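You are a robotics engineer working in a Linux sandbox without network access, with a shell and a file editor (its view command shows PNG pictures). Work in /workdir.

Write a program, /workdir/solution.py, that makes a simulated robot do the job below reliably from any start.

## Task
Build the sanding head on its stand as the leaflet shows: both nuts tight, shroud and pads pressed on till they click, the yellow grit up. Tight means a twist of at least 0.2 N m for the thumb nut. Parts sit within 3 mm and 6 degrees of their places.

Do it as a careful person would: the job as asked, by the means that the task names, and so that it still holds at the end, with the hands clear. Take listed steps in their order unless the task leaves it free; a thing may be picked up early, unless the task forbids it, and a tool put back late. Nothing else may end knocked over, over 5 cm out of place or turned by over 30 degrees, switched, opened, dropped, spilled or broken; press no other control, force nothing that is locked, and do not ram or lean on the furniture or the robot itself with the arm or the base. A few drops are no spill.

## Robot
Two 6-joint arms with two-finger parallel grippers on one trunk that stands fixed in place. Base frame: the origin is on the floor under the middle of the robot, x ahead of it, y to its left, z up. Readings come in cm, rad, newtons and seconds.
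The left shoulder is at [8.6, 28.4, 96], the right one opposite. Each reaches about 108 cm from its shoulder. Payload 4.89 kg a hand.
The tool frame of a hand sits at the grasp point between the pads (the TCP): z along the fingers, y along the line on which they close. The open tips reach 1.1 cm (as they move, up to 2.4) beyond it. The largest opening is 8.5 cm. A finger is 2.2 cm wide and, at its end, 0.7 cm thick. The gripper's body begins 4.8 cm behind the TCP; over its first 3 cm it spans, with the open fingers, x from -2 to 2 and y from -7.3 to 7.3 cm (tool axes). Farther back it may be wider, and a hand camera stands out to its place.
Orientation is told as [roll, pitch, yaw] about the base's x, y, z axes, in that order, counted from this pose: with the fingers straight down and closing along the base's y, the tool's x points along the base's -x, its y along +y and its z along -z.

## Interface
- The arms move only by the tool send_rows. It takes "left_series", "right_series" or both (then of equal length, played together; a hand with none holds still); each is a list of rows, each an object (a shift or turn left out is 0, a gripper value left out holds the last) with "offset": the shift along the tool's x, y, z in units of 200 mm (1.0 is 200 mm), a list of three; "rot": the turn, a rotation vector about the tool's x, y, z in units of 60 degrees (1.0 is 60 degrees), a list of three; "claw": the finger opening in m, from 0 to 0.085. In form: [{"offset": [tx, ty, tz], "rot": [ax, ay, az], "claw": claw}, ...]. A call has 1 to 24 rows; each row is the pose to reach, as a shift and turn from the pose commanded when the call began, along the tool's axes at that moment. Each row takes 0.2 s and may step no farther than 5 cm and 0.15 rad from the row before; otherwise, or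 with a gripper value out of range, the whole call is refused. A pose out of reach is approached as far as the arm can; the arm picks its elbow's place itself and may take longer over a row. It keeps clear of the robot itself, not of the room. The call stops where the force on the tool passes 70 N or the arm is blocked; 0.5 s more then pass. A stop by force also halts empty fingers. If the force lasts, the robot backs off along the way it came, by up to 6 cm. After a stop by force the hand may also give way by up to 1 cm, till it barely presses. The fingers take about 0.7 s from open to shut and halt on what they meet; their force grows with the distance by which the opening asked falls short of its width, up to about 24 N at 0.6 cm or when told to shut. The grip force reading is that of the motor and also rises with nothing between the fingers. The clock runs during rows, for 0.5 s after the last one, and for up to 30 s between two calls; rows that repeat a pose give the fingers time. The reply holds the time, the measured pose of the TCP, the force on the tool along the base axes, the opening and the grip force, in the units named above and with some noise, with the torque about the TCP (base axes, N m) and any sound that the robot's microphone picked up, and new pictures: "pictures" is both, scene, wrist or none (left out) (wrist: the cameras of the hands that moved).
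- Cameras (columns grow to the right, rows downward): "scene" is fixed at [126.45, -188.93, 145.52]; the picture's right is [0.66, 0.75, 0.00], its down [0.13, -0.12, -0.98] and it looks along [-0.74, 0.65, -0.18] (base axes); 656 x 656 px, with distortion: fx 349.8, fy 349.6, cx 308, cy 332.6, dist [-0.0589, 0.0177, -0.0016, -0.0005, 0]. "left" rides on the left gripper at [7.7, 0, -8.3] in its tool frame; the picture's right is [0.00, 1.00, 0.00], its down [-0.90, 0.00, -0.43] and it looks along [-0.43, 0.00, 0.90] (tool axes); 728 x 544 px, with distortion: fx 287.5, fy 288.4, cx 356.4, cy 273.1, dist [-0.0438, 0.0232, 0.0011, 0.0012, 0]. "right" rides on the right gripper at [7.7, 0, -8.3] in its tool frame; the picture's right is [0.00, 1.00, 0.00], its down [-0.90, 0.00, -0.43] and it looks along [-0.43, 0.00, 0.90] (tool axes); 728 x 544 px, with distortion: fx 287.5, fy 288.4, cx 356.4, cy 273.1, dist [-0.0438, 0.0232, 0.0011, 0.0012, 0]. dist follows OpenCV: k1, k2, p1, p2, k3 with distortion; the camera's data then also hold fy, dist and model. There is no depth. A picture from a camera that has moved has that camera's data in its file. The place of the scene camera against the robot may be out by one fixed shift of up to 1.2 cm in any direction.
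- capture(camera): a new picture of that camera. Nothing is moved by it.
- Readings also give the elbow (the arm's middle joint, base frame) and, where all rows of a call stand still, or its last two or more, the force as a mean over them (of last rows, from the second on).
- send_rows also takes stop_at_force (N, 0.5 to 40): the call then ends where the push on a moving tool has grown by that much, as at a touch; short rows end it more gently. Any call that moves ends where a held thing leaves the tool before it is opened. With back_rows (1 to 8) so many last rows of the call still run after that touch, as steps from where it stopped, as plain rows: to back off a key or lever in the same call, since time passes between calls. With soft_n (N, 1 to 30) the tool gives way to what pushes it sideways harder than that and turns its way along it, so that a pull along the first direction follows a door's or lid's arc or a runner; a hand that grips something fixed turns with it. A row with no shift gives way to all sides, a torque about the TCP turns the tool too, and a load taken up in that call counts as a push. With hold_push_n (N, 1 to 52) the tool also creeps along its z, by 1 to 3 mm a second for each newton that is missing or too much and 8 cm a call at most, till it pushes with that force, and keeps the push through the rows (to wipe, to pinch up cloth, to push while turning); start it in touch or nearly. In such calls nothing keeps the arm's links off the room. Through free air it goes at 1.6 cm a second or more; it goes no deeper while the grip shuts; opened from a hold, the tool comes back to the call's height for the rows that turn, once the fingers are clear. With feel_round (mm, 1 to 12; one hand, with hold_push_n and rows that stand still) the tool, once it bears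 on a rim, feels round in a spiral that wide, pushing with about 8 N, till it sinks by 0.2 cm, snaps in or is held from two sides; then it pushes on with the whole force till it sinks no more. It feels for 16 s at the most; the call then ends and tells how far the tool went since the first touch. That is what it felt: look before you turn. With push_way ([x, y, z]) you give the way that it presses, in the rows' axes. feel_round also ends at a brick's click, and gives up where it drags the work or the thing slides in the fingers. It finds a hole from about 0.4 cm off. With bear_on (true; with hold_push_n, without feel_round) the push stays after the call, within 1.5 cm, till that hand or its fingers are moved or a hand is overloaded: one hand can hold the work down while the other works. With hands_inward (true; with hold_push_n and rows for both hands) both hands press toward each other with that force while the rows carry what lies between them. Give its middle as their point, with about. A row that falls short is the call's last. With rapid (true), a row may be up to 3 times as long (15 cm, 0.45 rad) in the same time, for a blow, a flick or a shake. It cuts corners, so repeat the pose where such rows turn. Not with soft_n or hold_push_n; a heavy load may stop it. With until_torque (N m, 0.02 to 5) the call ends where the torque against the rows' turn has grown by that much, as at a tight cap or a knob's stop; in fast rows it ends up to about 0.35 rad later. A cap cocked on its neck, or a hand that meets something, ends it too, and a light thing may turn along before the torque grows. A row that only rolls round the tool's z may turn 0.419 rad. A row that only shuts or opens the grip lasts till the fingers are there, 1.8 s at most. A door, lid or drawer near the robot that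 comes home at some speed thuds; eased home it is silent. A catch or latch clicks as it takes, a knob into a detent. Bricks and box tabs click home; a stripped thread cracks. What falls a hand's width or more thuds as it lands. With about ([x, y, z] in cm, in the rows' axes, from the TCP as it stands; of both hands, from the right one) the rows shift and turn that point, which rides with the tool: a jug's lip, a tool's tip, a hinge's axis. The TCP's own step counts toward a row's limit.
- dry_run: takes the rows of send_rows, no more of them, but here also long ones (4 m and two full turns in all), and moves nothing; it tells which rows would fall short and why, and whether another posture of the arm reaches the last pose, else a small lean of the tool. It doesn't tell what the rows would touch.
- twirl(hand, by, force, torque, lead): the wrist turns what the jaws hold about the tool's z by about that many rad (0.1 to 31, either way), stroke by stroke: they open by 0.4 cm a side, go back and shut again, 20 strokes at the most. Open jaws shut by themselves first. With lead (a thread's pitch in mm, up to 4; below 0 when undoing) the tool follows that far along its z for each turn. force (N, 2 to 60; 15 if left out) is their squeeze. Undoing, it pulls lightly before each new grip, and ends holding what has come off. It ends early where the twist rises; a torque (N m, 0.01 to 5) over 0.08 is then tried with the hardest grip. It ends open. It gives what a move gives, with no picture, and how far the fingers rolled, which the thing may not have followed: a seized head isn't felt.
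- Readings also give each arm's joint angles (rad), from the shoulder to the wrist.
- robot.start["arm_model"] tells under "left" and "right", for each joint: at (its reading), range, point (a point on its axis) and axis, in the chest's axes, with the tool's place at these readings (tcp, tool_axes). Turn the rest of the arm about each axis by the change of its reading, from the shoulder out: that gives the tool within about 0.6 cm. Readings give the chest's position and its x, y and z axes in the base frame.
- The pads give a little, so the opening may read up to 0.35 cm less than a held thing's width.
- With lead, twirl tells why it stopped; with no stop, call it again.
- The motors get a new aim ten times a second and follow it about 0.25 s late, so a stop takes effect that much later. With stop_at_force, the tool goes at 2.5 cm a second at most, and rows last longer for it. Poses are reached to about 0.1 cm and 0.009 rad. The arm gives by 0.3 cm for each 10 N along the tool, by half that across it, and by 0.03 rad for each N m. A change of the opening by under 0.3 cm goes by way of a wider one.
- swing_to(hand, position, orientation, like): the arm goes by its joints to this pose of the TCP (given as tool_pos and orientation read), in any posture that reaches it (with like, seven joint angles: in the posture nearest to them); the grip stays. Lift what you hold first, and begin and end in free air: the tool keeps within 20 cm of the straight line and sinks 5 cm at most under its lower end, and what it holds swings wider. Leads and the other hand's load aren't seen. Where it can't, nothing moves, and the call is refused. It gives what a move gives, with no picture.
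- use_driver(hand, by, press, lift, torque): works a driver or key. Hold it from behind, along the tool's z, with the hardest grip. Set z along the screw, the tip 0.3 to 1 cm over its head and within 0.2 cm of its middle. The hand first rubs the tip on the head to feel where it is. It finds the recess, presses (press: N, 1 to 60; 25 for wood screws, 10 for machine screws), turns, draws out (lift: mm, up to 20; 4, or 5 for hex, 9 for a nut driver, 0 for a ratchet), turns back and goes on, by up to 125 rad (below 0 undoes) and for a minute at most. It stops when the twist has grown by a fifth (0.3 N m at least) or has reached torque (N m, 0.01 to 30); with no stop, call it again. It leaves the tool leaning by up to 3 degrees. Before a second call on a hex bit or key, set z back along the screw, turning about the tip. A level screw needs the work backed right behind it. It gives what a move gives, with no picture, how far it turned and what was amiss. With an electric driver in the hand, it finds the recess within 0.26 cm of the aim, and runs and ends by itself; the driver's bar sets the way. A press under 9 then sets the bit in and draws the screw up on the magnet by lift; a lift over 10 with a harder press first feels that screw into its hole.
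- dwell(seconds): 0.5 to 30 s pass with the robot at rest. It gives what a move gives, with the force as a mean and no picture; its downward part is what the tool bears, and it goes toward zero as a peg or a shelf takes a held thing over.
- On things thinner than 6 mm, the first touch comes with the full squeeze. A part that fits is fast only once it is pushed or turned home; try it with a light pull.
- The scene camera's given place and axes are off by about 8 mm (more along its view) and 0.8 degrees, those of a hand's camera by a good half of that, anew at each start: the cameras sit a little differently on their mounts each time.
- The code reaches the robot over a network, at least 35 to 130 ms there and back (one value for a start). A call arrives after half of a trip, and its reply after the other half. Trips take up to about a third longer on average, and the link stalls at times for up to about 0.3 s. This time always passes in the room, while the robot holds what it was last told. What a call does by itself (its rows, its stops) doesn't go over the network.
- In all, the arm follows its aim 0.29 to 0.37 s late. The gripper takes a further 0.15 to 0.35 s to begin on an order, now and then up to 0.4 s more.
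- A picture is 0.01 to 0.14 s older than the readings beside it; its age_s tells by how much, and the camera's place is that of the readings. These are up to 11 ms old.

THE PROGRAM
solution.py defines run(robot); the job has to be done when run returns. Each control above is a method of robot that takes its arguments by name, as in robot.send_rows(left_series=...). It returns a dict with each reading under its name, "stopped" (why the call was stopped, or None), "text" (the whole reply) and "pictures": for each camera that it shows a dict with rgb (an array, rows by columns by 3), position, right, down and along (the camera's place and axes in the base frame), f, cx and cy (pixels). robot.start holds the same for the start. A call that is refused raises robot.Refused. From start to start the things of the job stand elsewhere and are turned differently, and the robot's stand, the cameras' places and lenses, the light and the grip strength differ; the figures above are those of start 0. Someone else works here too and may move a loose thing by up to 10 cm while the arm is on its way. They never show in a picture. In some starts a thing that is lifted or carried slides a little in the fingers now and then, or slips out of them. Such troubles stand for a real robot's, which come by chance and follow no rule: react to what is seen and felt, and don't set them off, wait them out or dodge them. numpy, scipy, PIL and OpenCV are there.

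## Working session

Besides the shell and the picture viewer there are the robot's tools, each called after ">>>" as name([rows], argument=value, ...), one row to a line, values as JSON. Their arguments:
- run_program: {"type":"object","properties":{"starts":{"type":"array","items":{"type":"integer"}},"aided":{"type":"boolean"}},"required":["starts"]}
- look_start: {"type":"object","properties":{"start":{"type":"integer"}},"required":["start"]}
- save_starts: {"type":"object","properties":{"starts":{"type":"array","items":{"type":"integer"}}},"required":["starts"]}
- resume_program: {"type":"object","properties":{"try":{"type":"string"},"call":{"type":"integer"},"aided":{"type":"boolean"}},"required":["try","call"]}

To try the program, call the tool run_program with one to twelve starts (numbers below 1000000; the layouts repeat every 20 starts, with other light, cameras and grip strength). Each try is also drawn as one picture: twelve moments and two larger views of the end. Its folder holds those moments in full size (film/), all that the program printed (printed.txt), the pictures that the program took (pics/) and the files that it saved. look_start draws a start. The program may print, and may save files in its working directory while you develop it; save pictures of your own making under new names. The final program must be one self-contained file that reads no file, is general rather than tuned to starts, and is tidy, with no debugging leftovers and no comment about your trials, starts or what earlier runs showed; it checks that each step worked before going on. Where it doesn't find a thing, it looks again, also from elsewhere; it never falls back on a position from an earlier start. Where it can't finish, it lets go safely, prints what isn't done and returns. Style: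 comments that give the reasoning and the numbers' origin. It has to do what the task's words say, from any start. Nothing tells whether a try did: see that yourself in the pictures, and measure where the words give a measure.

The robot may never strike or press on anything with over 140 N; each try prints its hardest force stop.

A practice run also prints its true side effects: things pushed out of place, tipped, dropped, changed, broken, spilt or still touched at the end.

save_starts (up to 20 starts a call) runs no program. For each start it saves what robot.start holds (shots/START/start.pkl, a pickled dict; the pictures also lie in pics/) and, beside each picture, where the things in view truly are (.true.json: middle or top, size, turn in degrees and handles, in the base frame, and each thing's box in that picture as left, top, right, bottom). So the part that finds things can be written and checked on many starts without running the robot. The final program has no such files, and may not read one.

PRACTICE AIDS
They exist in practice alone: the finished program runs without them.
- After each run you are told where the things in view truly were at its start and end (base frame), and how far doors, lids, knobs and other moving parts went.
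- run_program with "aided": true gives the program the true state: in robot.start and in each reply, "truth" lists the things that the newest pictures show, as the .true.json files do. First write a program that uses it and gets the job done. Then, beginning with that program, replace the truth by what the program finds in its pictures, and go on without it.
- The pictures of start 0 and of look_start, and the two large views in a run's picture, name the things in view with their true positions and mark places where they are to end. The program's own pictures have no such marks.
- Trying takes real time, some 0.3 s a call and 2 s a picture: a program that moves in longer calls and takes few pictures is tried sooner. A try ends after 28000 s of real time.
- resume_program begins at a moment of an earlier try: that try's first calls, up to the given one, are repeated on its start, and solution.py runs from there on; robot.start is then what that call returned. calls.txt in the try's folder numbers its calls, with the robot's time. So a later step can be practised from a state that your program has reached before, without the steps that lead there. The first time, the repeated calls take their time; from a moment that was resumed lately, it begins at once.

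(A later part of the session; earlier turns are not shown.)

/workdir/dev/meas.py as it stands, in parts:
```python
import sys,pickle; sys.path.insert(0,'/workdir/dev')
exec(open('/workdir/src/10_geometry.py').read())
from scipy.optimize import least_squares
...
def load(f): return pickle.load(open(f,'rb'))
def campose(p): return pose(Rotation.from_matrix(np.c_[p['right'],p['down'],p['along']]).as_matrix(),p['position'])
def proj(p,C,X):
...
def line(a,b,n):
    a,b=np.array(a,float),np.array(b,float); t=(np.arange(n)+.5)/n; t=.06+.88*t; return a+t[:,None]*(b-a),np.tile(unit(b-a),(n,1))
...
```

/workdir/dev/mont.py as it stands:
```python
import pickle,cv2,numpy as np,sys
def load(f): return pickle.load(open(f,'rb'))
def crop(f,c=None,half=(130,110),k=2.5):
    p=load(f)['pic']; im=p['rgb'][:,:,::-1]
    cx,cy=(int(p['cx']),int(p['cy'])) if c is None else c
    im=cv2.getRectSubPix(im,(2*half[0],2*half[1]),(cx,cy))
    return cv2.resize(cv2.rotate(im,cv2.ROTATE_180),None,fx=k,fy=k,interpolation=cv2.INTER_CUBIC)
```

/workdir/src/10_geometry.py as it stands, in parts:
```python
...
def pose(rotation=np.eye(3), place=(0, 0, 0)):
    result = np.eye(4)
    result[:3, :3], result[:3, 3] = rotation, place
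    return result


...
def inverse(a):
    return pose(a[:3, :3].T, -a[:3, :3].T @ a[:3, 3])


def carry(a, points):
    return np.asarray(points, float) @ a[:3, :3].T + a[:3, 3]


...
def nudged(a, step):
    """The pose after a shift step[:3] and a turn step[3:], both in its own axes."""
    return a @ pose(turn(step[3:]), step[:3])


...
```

>>> resume_program(try="008_start6", call=188, aided=true)

```text
start 6: the program ran to its end; ended at 737 s after 217 calls; force stops 0; side effects: none; picture: runs/009_start6/film.png
truly, at the start (base frame, cm): adapter plate middle [48.4, 19.4, 78.1], turned 45.0 degrees; air motor middle [40.8, 28.6, 80.6], turned 51.0 degrees; rubber buffer middle [42.1, -0.8, 75.1], turned 28.0 degrees; rubber buffer middle [64.8, -17.5, 75.1], turned 62.0 degrees; dust fan middle [76.8, 4.2, 75.8], turned -11.0 degrees; thumb nut middle [66.5, 17.2, 76.0], turned -144.0 degrees; thumb nut middle [62.0, 23.3, 76.0], turned -166.0 degrees; dust shroud middle [85.1, -1.3, 76.5], turned 9.0 degrees; backing pad middle [73.5, -5.7, 75.9], turned -45.0 degrees; abrasive pad middle [67.5, -11.7, 76.5], turned -45.0 degrees; leaflet middle [71.6, 37.1, 87.3], turned -53.0 degrees; wrist stand middle [59.0, 8.8, 77.7], turned -45.0 degrees; sanding head kit board middle [59.0, 8.8, 75.0], turned -45.0 degrees
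truly, at the end (base frame, cm): adapter plate middle [59.0, 8.8, 82.1], turned -45.0 degrees; air motor middle [59.0, 8.7, 86.2], turned -45.0 degrees; dust fan middle [59.1, 8.7, 89.2], turned -10.0 degrees; thumb nut middle [54.4, 13.3, 84.2], turned -170.0 degrees; thumb nut middle [63.6, 4.2, 84.2], turned -175.0 degrees; dust shroud middle [59.0, 8.7, 89.1], turned 55.0 degrees; backing pad middle [59.0, 8.7, 91.3], turned -45.0 degrees; abrasive pad middle [59.1, 8.7, 92.6], turned -45.0 degrees; wrist stand middle [59.0, 8.8, 77.7], turned -45.0 degrees; sanding head kit board middle [59.0, 8.8, 75.0], turned -45.0 degrees; leaflet middle [71.6, 37.1, 87.3], turned -53.0 degrees
truly, parts that move: sander head turns from 0 (shut) to 70 (open) degrees: -0 at the start, -0 to -0 on the way, -0 at the end; forearm link turns from 0 (shut) to 90 (open) degrees: -0 at the start, -0 to -0 on the way, -0 at the end
 [2.9, -3.8, 7.0] T [-0.09, -0.14, 0.0] gap 5.82 35.2 {}
   TRUE backing pad [59.0, 8.7, 91.4] -45.0 0 [90.6, 92.1] {}
push 15 t=694.5 [59.01, 8.67, 92.91] [0.004, 0.003, -0.785] F [4.9, -4.2, 15.9] T [-0.21, -0.01, 0.0] gap 5.82 36.1 {}
   TRUE backing pad [59.0, 8.7, 91.4] -45.0 0 [90.6, 92.1] {}
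push 25 t=696.6 [59.03, 8.66, 92.9] [0.004, 0.005, -0.785] F [3.6, -6.0, 24.3] T [-0.15, 0.08, 0.04] gap 5.82 36.2 {}
   TRUE backing pad [59.0, 8.7, 91.4] -45.0 0 [90.6, 92.1] {}
push 35 t=698.7 [59.01, 8.73, 92.44] [0.007, 0.005, -0.785] F [0.1, -5.2, 29.8] T [-0.18, 0.04, 0.04] gap 5.82 35.7 {}
   TRUE backing pad [59.0, 8.7, 91.3] -45.0 0 [90.6, 92.1] {}
back open t=701.2 [59.01, 8.73, 92.45] [0.007, 0.005, -0.785] F [0.2, 0.7, 0.5] T [0.03, 0.01, -0.02] gap 7.06 0.2 {}
   TRUE backing pad [59.0, 8.7, 91.3] -45.0 0 [90.6, 92.1] {}
   err [-0.05   0.14   0.048]
   err [-0.1    0.    -0.002]
abr gripped t=712.6 [67.49, -11.8, 78.07] [-0.001, 0.001, -0.785] F [0.3, -0.5, 0.2] T [0.0, -0.03, 0.0] gap 5.82 35.7 {}
abr lifted t=713.9 [67.45, -11.73, 84.13] [-0.001, 0.001, -0.785] F [-1.2, 0.2, -0.2] T [-0.01, -0.01, 0.01] gap 5.82 35.7 {}
   err [ 0.13  -0.08   0.028]
   err [ 0.1    0.05  -0.012]
   err [ 0.07   0.06  -0.032]
   err [ 0.03  -0.08  -0.042]
   TRUE abrasive pad [59.0, 8.7, 93.4] -45.0 3 [92.8, 94.0] {}
abr down t=724.5 [59.12, 8.55, 94.19] [0.005, -0.005, -0.783] F [-1.2, 2.2, 2.0] T [0.1, 0.07, 0.05] gap 5.82 35.7 {}
   short -0.05785670536077703 lat [ 0.12 -0.15]
   TRUE abrasive pad [59.1, 8.6, 92.7] -45.0 2 [92.1, 93.4] {}
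push 8 t=726.5 [59.18, 8.53, 94.15] [0.012, -0.001, -0.785] F [-0.7, -0.3, 7.3] T [0.29, -0.02, -0.03] gap 5.82 35.9 {}
   TRUE abrasive pad [59.2, 8.5, 92.7] -45.0 2 [92.1, 93.3] {}
push 15 t=728.6 [59.13, 8.65, 94.1] [0.018, -0.002, -0.786] F [-3.0, 1.0, 13.4] T [0.38, -0.14, -0.01] gap 5.82 35.6 {'heard': 'snap'}
   TRUE abrasive pad [59.1, 8.6, 92.6] -45.0 1 [92.1, 93.2] {}
push 25 t=730.7 [59.08, 8.66, 94.01] [0.01, -0.004, -0.785] F [-5.5, 1.9, 24.3] T [0.12, 0.09, 0.0] gap 5.82 35.3 {}
   TRUE abrasive pad [59.1, 8.7, 92.6] -45.0 0 [92.1, 93.1] {}
push 35 t=732.7 [59.08, 8.67, 93.88] [0.009, -0.005, -0.784] F [-6.0, 1.7, 33.8] T [-0.06, 0.23, 0.01] gap 5.82 36.4 {}
   TRUE abrasive pad [59.1, 8.7, 92.6] -45.0 0 [92.1, 93.1] {}
abr open t=735.2 [59.07, 8.67, 93.88] [0.007, -0.005, -0.784] F [0.4, 0.5, 0.5] T [0.02, 0.02, -0.01] gap 7.01 0.0 {'heard': 'pop'}
   TRUE abrasive pad [59.1, 8.7, 92.6] -45.0 0 [92.1, 93.1] {}
```

```bash
cd /workdir; grep -v "err\|  reg\|^right_\|^left_\|^chest" runs/009_start6/printed.txt | sed 's/TRUE thumb nut/N/; s/{}//; s/stopped in row//' | head -100| cut -c1-230
```

```text
start t=367.3 [63.61, 4.12, 87.04] [0.001, -0.002, -0.784] F [0.3, 0.5, 0.1] T [-0.04, -0.03, 0.0] gap 2.49 35.7 {'stopped': ' 4 (left hand): FORCE'}
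push t=368.9 [63.61, 4.12, 87.04] [0.001, -0.002, -0.784] F [0.0, 0.2, 2.6] T [-0.02, -0.04, 0.0] gap 2.49 35.9 
fast t=379.0 [63.61, 4.07, 86.84] [0.0, 0.002, -1.571] F [-0.4, -0.4, -0.5] T [0.03, -0.02, 0.04] gap 2.49 35.9 
   N [54.5, 13.3, 84.4] -127.0 0 [83.6, 85.2] 
   N [63.6, 4.1, 84.9] -18.0 0 [84.1, 85.7] 
fast t=387.1 [63.62, 4.06, 86.83] [0.0, 0.002, -1.571] F [-0.1, -0.2, 2.9] T [-0.03, 0.0, 0.07] gap 2.49 35.7 
fast t=394.9 [63.65, 4.11, 86.73] [-0.002, 0.005, -1.571] F [-1.8, 0.2, 0.9] T [0.04, -0.24, 0.06] gap 2.49 35.7 
fast t=402.9 [63.63, 4.11, 86.7] [0.0, 0.004, -1.572] F [-0.1, -0.2, -0.6] T [0.04, 0.01, 0.0] gap 2.49 36.0 
   N [54.5, 13.3, 84.4] -127.0 0 [83.6, 85.2] 
   N [63.6, 4.1, 84.7] 162.0 0 [83.9, 85.5] 
fast t=411.1 [63.66, 4.06, 86.65] [-0.002, 0.004, -1.571] F [-0.1, 0.0, -0.1] T [0.01, -0.2, 0.01] gap 2.49 36.0 
fast t=419.1 [63.6, 4.05, 86.54] [0.0, 0.002, -1.571] F [0.1, -0.1, -0.1] T [-0.02, 0.0, 0.01] gap 2.49 35.7 
fast t=426.7 [63.61, 4.09, 86.53] [0.0, 0.005, -1.571] F [-0.3, 1.0, 0.2] T [-0.02, -0.01, 0.0] gap 2.49 35.4 
   N [54.5, 13.4, 84.4] -127.0 0 [83.6, 85.2] 
   N [63.6, 4.1, 84.5] -17.0 0 [83.7, 85.3] 
fast t=434.9 [63.64, 4.02, 86.45] [0.0, 0.005, -1.571] F [-2.0, -0.6, 0.1] T [-0.03, 0.02, 0.02] gap 2.49 35.9 
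slow t=440.7 [63.68, 4.12, 86.43] [0.0, 0.005, -1.573] F [-0.2, 0.1, 2.1] T [-0.02, -0.03, 0.03] gap 2.6 36.2 
   N [54.5, 13.3, 84.5] -126.0 0 [83.7, 85.3] 
   N [63.7, 4.1, 84.4] 73.0 0 [83.6, 85.2] 
slow t=446.8 [63.66, 4.1, 86.35] [-0.002, 0.007, -1.573] F [-1.1, 2.2, -0.2] T [0.06, -0.21, -0.01] gap 2.47 35.8 
   N [54.5, 13.4, 84.5] -127.0 0 [83.7, 85.3] 
   N [63.7, 4.1, 84.4] -18.0 0 [83.5, 85.2] 
slow t=452.8 [63.67, 4.07, 86.34] [0.0, 0.002, -1.571] F [-0.6, -0.3, -0.6] T [0.04, -0.22, 0.0] gap 2.61 35.7 
   N [54.5, 13.4, 84.5] -126.0 0 [83.6, 85.3] 
   N [63.7, 4.1, 84.3] -109.0 0 [83.5, 85.1] 
slow t=458.9 [63.64, 4.09, 86.33] [0.0, 0.002, -1.571] F [0.1, 0.8, 0.1] T [-0.01, -0.04, 0.03] gap 2.48 35.6 
   N [54.5, 13.4, 84.4] -127.0 0 [83.6, 85.2] 
   N [63.6, 4.1, 84.3] 161.0 0 [83.5, 85.1] 
slow t=464.7 [63.63, 4.07, 86.31] [0.0, 0.0, -1.572] F [-0.3, -0.9, -0.3] T [0.03, -0.22, 0.05] gap 2.59 35.8 
   N [54.5, 13.4, 84.5] -127.0 0 [83.6, 85.3] 
   N [63.6, 4.1, 84.3] 71.0 0 [83.5, 85.1] 
slow t=470.5 [63.65, 4.1, 86.28] [-0.002, 0.003, -1.571] F [-0.3, 0.3, -0.8] T [0.08, -0.23, -0.01] gap 2.47 36.0 
   N [54.5, 13.4, 84.5] -127.0 0 [83.6, 85.3] 
   N [63.6, 4.1, 84.2] -19.0 0 [83.4, 85.0] 
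slow t=476.6 [63.64, 4.09, 86.26] [0.0, 0.003, -1.571] F [0.0, 0.0, 0.0] T [-0.02, 0.03, 0.03] gap 2.59 35.4 
   N [54.5, 13.4, 84.4] -127.0 0 [83.6, 85.2] 
   N [63.6, 4.1, 84.2] -109.0 0 [83.4, 85.0] 
slow t=482.4 [63.64, 4.09, 86.25] [0.0, 0.001, -1.168] F [1.3, 1.7, 0.4] T [0.01, -0.05, -0.32] gap 2.48 35.9 {'stopped': ' 8 (left hand): the torque grew by the amount asked; the commanded pose is now the measured one'}
   N [54.4, 13.3, 84.4] -126.0 0 [83.6, 85.2] 
   N [63.6, 4.2, 84.2] -176.0 0 [83.4, 85.0] 
dwell t=483.6 [63.64, 4.08, 86.25] [0.002, 0.002, -1.154] F [2.0, 1.1, -0.1] T [0.03, 0.01, -0.18] gap 2.48 35.8 
   TRUE wrist stand [59.0, 8.7, 77.7] -45.0 0 [75.2, 80.2] 
   TRUE air motor [59.1, 8.6, 86.2] -45.0 0 [80.8, 91.6] 
slow t=490.8 [63.61, 4.16, 86.29] [0.002, 0.002, -0.072] F [0.7, 1.6, -0.6] T [0.02, -0.02, -0.08] gap 2.58 35.3 {'stopped': ' 3 (left hand): the torque grew by the amount asked; the commanded pose is now the measured one'}
   N [54.4, 13.3, 84.4] -126.0 0 [83.6, 85.2] 
   N [63.6, 4.2, 84.2] -176.0 0 [83.4, 85.0] 
dwell t=492.0 [63.6, 4.15, 86.29] [0.004, 0.002, -0.054] F [2.0, 3.3, -0.2] T [-0.01, 0.0, -0.06] gap 2.58 35.9 
   TRUE wrist stand [59.0, 8.7, 77.7] -45.0 0 [75.2, 80.2] 
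   TRUE air motor [59.0, 8.7, 86.2] -45.0 0 [80.8, 91.6] 
nut0 t=509.3 [54.31, 13.26, 86.77] [0.004, 0.002, -0.789] F [0.1, 1.2, -0.4] T [0.02, -0.02, -0.02] gap 2.57 35.6 
fast t=519.4 [54.32, 13.23, 86.71] [0.005, 0.0, -1.571] F [0.1, 0.4, 0.4] T [-0.01, -0.03, 0.08] gap 2.57 36.1 
   N [54.3, 13.2, 84.4] 10.0 0 [83.6, 85.2] 
slow t=525.3 [54.32, 13.22, 86.68] [0.004, 0.0, -1.573] F [-0.7, -0.3, -0.3] T [-0.03, 0.01, 0.01] gap 2.57 35.6 
   N [54.3, 13.3, 84.3] -80.0 0 [83.5, 85.1] 
slow t=531.1 [54.33, 13.26, 86.64] [0.004, 0.007, -1.578] F [-0.8, 2.1, 0.2] T [0.02, 0.05, 0.02] gap 2.57 35.9 
   N [54.3, 13.2, 84.3] -170.0 0 [83.5, 85.1] 
slow t=537.0 [54.32, 13.25, 86.59] [0.006, 0.002, -1.574] F [0.0, -0.1, 0.3] T [0.01, 0.02, 0.01] gap 2.57 35.7 
   N [54.3, 13.2, 84.3] 100.0 0 [83.5, 85.1] 
slow t=542.9 [54.33, 13.27, 86.57] [0.0, 0.002, -1.574] F [-0.3, 0.9, -0.1] T [-0.02, -0.02, 0.0] gap 2.57 36.1 
   N [54.3, 13.2, 84.2] 11.0 0 [83.4, 85.0] 
slow t=548.8 [54.33, 13.27, 86.54] [0.002, 0.0, -1.576] F [-0.3, 0.4, -0.8] T [-0.03, 0.0, 0.05] gap 2.57 36.0 
   N [54.3, 13.3, 84.2] -79.0 0 [83.4, 85.0] 
slow t=555.0 [54.37, 13.21, 86.53] [0.003, 0.0, -1.567] F [1.2, 1.0, -0.2] T [-0.01, -0.02, 0.2] gap 2.48 36.2 
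   N [54.4, 13.3, 84.2] -162.0 0 [83.4, 85.0] 
slow t=560.5 [54.39, 13.33, 86.5] [0.005, 0.0, -0.49] F [-0.7, -1.1, 0.6] T [-0.01, 0.01, -0.17] gap 2.48 36.1 {'stopped': ' 4 (left hand): the torque grew by the amount asked; the commanded pose is now the measured one'}
   N [54.5, 13.3, 84.2] -171.0 0 [83.4, 85.0] 
dwell t=561.7 [54.4, 13.34, 86.5] [0.005, 0.0, -0.485] F [-0.1, -0.5, -0.4] T [-0.01, 0.06, -0.16] gap 2.48 35.8 
   TRUE wrist stand [59.0, 8.7, 77.7] -45.0 0 [75.2, 80.2] 
   TRUE air motor [59.1, 8.6, 86.2] -45.0 0 [80.8, 91.6] 
slow t=569.4 [54.39, 13.31, 86.48] [0.004, 0.0, -0.063] F [0.1, -1.5, 0.2] T [-0.05, 0.03, -0.12] gap 2.6 35.7 {'stopped': ' 3 (left hand): the torque grew by the amount asked; the commanded pose is now the measured one'}
   N [54.5, 13.3, 84.2] -171.0 0 [83.4, 85.0] 
dwell t=570.6 [54.4, 13.32, 86.48] [0.003, 0.0, -0.054] F [-1.0, -2.1, 0.6] T [-0.07, 0.01, -0.07] gap 2.56 36.2 
   TRUE wrist stand [59.0, 8.7, 77.7] -45.0 0 [75.2, 80.2] 
   TRUE air motor [59.1, 8.7, 86.2] -45.0 0 [80.8, 91.6] 
   TRUE air motor [59.1, 8.7, 86.2] -45.0 0 [80.8, 91.6] 
fan gripped t=590.4 [76.87, 4.29, 77.5] [0.003, -0.005, -0.719] F [-0.7, 0.7, 0.9] T [0.03, 0.0, 0.03] gap 4.47 36.0 
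fan lifted t=591.7 [76.99, 4.31, 83.7] [0.003, -0.005, -0.719] F [-0.4, -0.3, 0.0] T [-0.02, -0.03, -0.01] gap 4.47 35.9 
   TRUE dust fan [59.0, 8.8, 92.8] -14.0 1 [92.1, 93.5] 
fan down t=604.0 [58.99, 8.73, 92.89] [0.002, 0.005, -0.787] F [0.2, -1.2, -0.1] T [0.0, -0.04, -0.03] gap 4.42 35.2 {'stopped': ' 20 (left hand): FORCE'}
   short 1.9048495918525532 lat [-0.01  0.03]
fan down t=605.4 [58.99, 8.72, 92.86] [0.002, 0.005, -0.789] F [-0.2, 0.3, 0.1] T [0.02, -0.01, -0.01] gap 4.42 34.7 {'stopped': ' 4 (left hand): FORCE'}
   short 1.874849591852552 lat [-0.01  0.02]
fan down t=610.7 [59.09, 8.67, 90.98] [-0.002, -0.002, -0.789] F [-0.4, -0.5, 0.8] T [-0.01, 0.0, 0.0] gap 4.4 34.1 {'stopped': ' 22 (left hand): FORCE'}
   short -0.005150408147443386 lat [ 0.09 -0.03]
   TRUE dust fan [59.1, 8.7, 89.3] -11.0 2 [88.6, 90.1] 
fan open t=612.3 [59.09, 8.67, 90.99] [-0.002, -0.001, -0.787] F [0.9, -0.5, -0.4] T [-0.03, 0.02, -0.03] gap 5.78 0.1 
   TRUE dust fan [59.1, 8.7, 89.2] -10.0 0 [88.6, 89.9] 
shroud gripped t=628.5 [84.96, -1.27, 77.91] [0.0, 0.0, 0.0] F [0.9, 0.3, 3.1] T [0.02, 0.04, -0.01] gap 5.91 35.2 
shroud lifted t=629.8 [84.99, -1.14, 83.89] [0.0, 0.0, 0.0] F [0.5, -0.5, -0.1] T [0.0, -0.01, -0.04] gap 5.91 35.4 
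   TRUE dust shroud [59.3, 8.7, 93.4] 55.0 0 [92.1, 94.7] 
shroud down t=647.6 [59.04, 8.66, 91.14] [0.0, 0.0, 0.791] F [-0.1, -1.7, -1.9] T [-0.03, -0.01, 0.0] gap 5.91 35.6 {'stopped': ' 16 (right hand): FORCE'}
   short 0.3380772785440058 lat [ 0.04 -0.04]
shroud down t=649.3 [59.02, 8.6, 90.73] [0.002, -0.002, 0.782] F [0.3, -1.0, -0.2] T [-0.02, 0.03, 0.01] gap 5.91 35.2 
   short -0.07192272145599077 lat [ 0.02 -0.1 ]
   TRUE dust shroud [59.1, 8.7, 89.3] 54.0 0 [88.0, 90.6] 
push 8 t=651.5 [59.04, 8.61, 90.52] [0.002, -0.002, 0.782] F [-1.3, -1.3, 6.7] T [0.0, 0.07, -0.02] gap 5.91 35.9 {'heard': 'snap'}
   TRUE dust shroud [59.1, 8.7, 89.1] 54.0 0 [87.8, 90.4] 
push 15 t=653.6 [59.05, 8.61, 90.52] [0.003, -0.002, 0.78] F [-1.9, -2.3, 14.0] T [0.02, 0.14, -0.01] gap 5.91 35.4 
   TRUE dust shroud [59.1, 8.7, 89.1] 54.0 0 [87.8, 90.4] 
push 25 t=655.6 [59.06, 8.62, 90.51] [0.002, -0.005, 0.78] F [-4.6, -4.1, 24.2] T [-0.07, 0.14, -0.08] gap 5.91 36.0 
```

```bash
cd /workdir; grep -v "err\|  reg\|^right_\|^left_\|^chest" runs/009_start6/printed.txt | sed 's/TRUE thumb nut/N/; s/{}//; s/stopped in row//' | sed -n 101,122p| cut -c1-230; python3 -c "
import sys; sys.path.insert(0,'dev')
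from mont import *
d='runs/009_start6/'
g=lambda n: load(d+n+'.pkl')['pic']['rgb'][:,:,::-1][110:510,160:560]
cv2.imwrite('pics/m1.png',np.vstack([np.hstack([g(n+'_'+k) for k in ('held','above','in','after')]) for n in ('fan','shroud','back','abr')]))
"
```

```text
   TRUE dust shroud [59.1, 8.7, 89.1] 54.0 0 [87.8, 90.4] 
push 35 t=657.7 [59.16, 8.69, 89.27] [0.0, -0.01, 0.777] F [-1.3, 0.3, 21.8] T [-0.02, 0.02, -0.16] gap 5.85 35.3 
   TRUE dust shroud [59.1, 8.7, 89.1] 55.0 0 [87.8, 90.4] 
shroud open t=660.0 [59.16, 8.69, 89.28] [0.0, -0.01, 0.777] F [-0.9, -0.1, 1.2] T [0.03, -0.01, -0.01] gap 7.25 0.1 
   TRUE dust shroud [59.1, 8.7, 89.1] 55.0 0 [87.8, 90.4] 
back gripped t=672.9 [73.44, -5.84, 77.51] [0.003, -0.003, -0.791] F [-0.1, 0.4, -0.6] T [0.02, 0.0, 0.01] gap 5.82 35.7 
back lifted t=674.1 [73.43, -5.85, 83.59] [0.003, -0.003, -0.791] F [0.6, -0.3, -0.3] T [-0.03, -0.01, 0.01] gap 5.82 35.3 
   TRUE backing pad [59.0, 8.7, 92.8] -45.0 0 [92.0, 93.6] 
back down t=684.7 [59.11, 8.64, 93.68] [-0.003, 0.0, -0.782] F [2.4, -0.8, -0.7] T [-0.01, -0.02, 0.03] gap 5.82 35.3 {'stopped': ' 10 (right hand): FORCE'}
   short 0.7321432946392292 lat [ 0.11 -0.06]
back down t=687.5 [58.96, 8.65, 93.07] [0.003, -0.009, -0.789] F [2.3, 0.0, 0.4] T [0.0, -0.06, 0.04] gap 5.82 35.4 {'stopped': ' 9 (right hand): FORCE'}
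   short 0.12214329463921558 lat [-0.04 -0.05]
back down t=688.8 [58.93, 8.68, 93.09] [0.002, 0.0, -0.79] F [3.4, -0.9, 2.0] T [-0.08, -0.12, 0.04] gap 5.82 35.8 
   short 0.14214329463922581 lat [-0.07 -0.02]
back down t=690.4 [58.99, 8.69, 92.93] [0.003, -0.002, -0.784] F [2.5, -2.4, -0.1] T [-0.08, -0.11, 0.02] gap 5.82 35.9 {'stopped': ' 3 (right hand): FORCE', 'heard': 'snap'}
   short -0.017856705360770775 lat [-0.01 -0.01]
   TRUE backing pad [58.9, 8.8, 91.4] -45.0 1 [90.6, 92.2] 
push 8 t=692.4 [59.03, 8.65, 92.91] [0.004, 0.003, -0.785] F [2.9, -3.8, 7.0] T [-0.09, -0.14, 0.0] gap 5.82 35.2 
   TRUE backing pad [59.0, 8.7, 91.4] -45.0 0 [90.6, 92.1] 
push 15 t=694.5 [59.01, 8.67, 92.91] [0.004, 0.003, -0.785] F [4.9, -4.2, 15.9] T [-0.21, -0.01, 0.0] gap 5.82 36.1 
   TRUE backing pad [59.0, 8.7, 91.4] -45.0 0 [90.6, 92.1] 
push 25 t=696.6 [59.03, 8.66, 92.9] [0.004, 0.005, -0.785] F [3.6, -6.0, 24.3] T [-0.15, 0.08, 0.04] gap 5.82 36.2 
```

View /workdir/pics/m1.png

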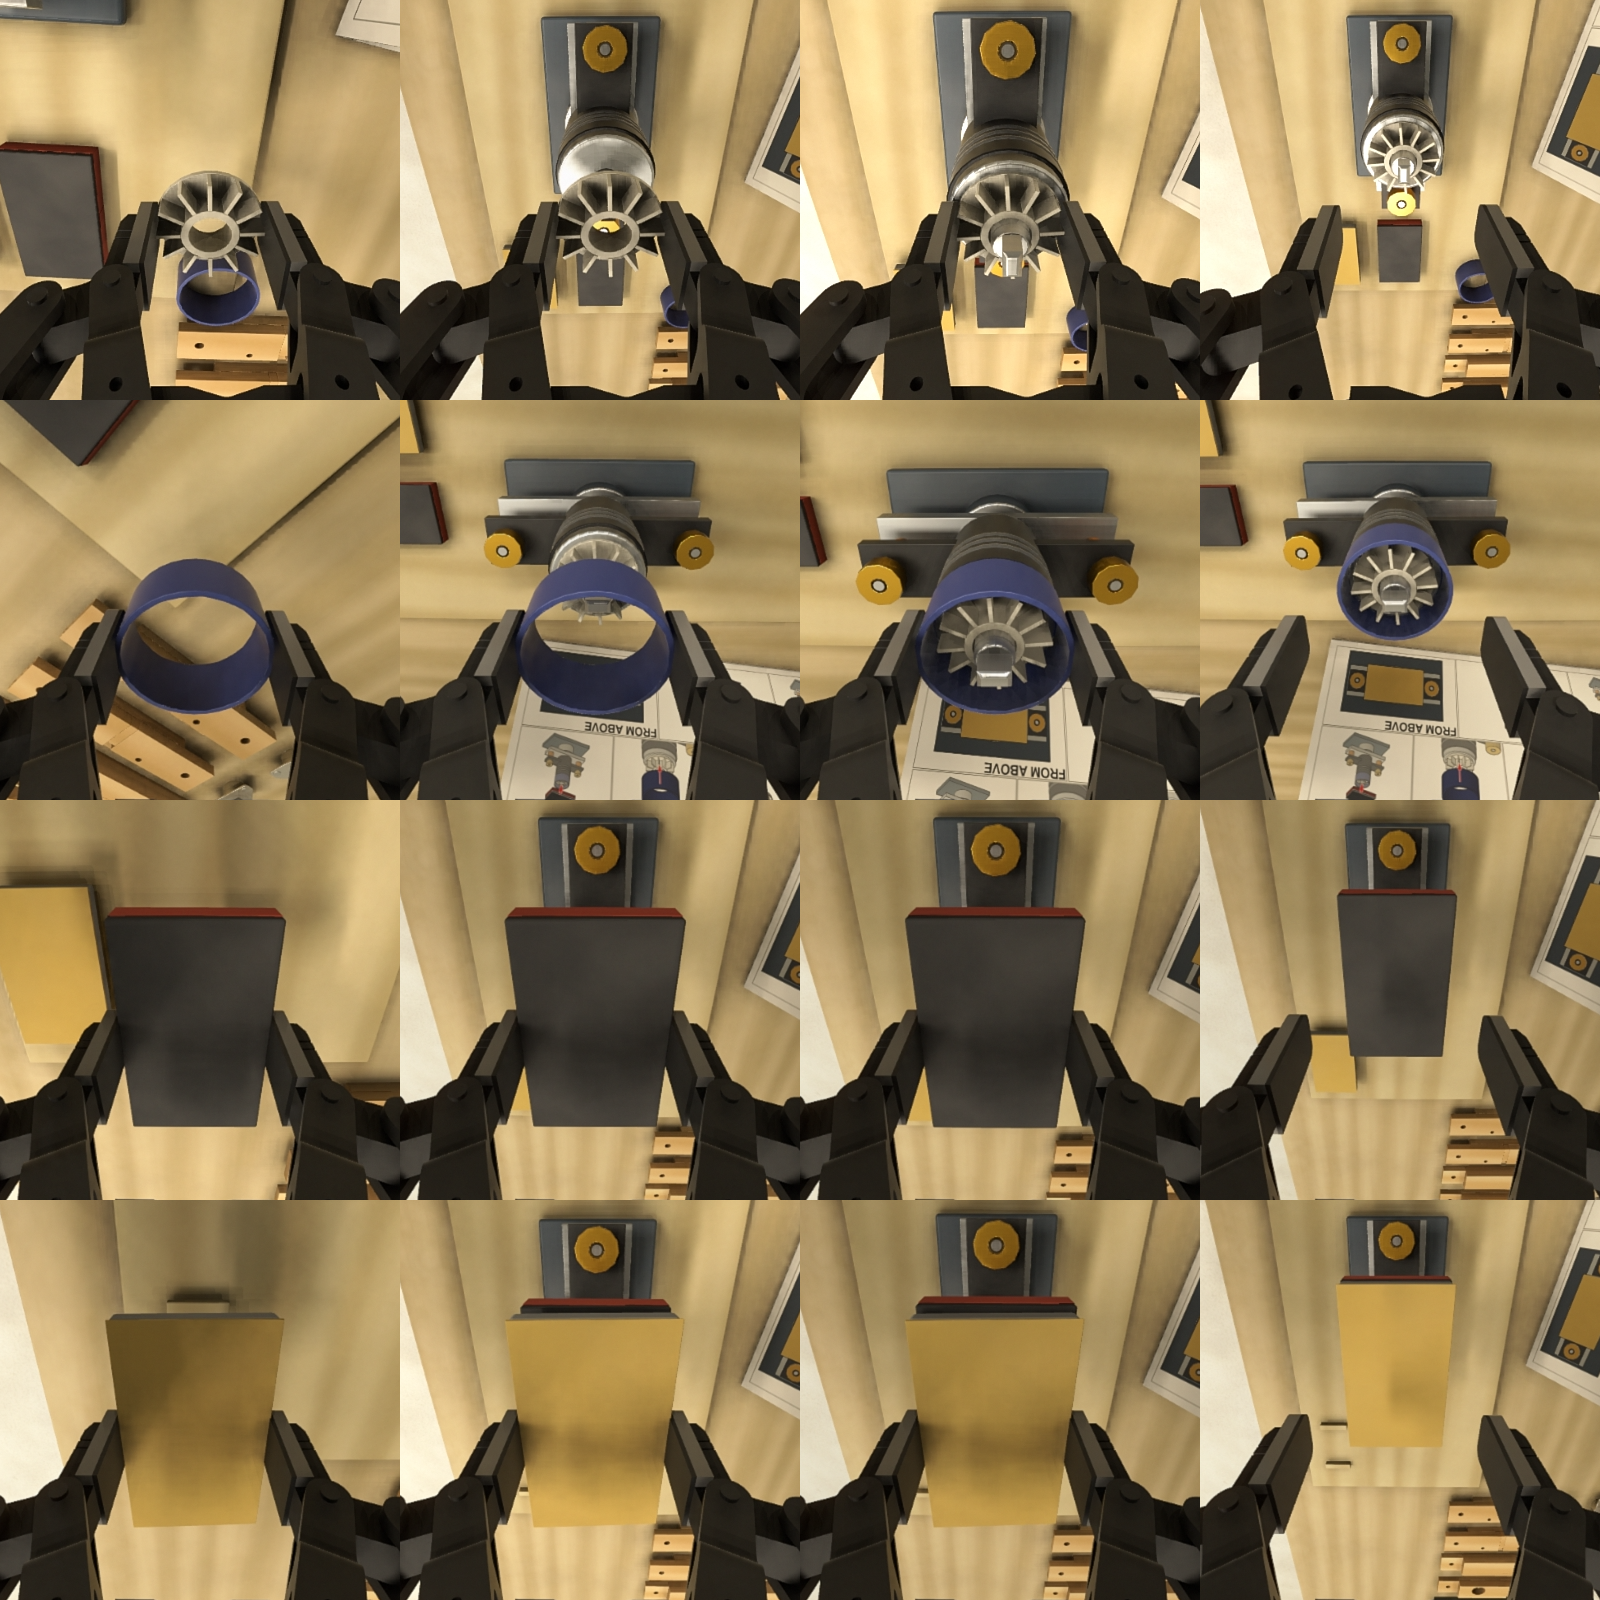

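```bash
cd /workdir; cat > dev/handm.py <<'E'
import pickle
exec(open('/workdir/src/10_geometry.py').read())
def campose(p): return pose(Rotation.from_matrix(np.c_[p['right'],p['down'],p['along']]).as_matrix(),p['position'])
def proj(p,C,X):
    c=carry(inverse(C),X); x,y=c[:,0]/c[:,2],c[:,1]/c[:,2]; k1,k2,p1,p2,_=p['dist']; r=x*x+y*y; g=1+k1*r+k2*r*r
    return np.c_[p['f']*(x*g+2*p1*x*y+p2*(r+2*x*x))+p['cx'],p['fy']*(y*g+p1*(r+2*y*y)+2*p2*x*y)+p['cy']]
ims=[]
for f,side in (('hand8_1',1),('hand2_1',1),('hand2_0',0)):
    d=pickle.load(open(f'runs/004_start6/{f}.pkl','rb')); C=nudged(campose(d['pic']),np.array([0.019,-0.201,0.474,0.002,0.002,0])); T=pose(d['left'][1],d['left'][0])
    k=30; a,z=np.meshgrid(np.arange(-8*k,(8 if side else 11)*k)/k,np.arange(-16*k,4*k)/k)
    X=np.c_[0*a.ravel()+.9,a.ravel(),z.ravel()] if side else np.c_[a.ravel(),0*a.ravel()-1,z.ravel()]
    q=proj(d['pic'],C,carry(T,X)).reshape(*a.shape,2).astype(np.float32)
    im=(255*(cv2.remap(d['pic']['rgb'][:,:,::-1],q,None,cv2.INTER_CUBIC)/255.)**.55).astype(np.uint8); o=im.copy()
    for i in range(-8,11):
        cv2.line(o,((i+8)*k,0),((i+8)*k,999),(0,0,255) if i==0 else (0,160,0),1); cv2.putText(im,str(i),((i+8)*k+2,595),0,.4,(255,0,0))
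    for i in range(-16,4):
        cv2.line(o,(0,(i+16)*k),(999,(i+16)*k),(0,0,255) if i==0 else (0,160,0),1); cv2.putText(im,str(i),(0,(i+16)*k),0,.4,(255,0,0))
    ims.append(cv2.addWeighted(im,.7,o,.3,0))
cv2.imwrite('pics/m1.png',np.hstack(ims))
E
python3 dev/handm.py
```

```text
(no output)
```

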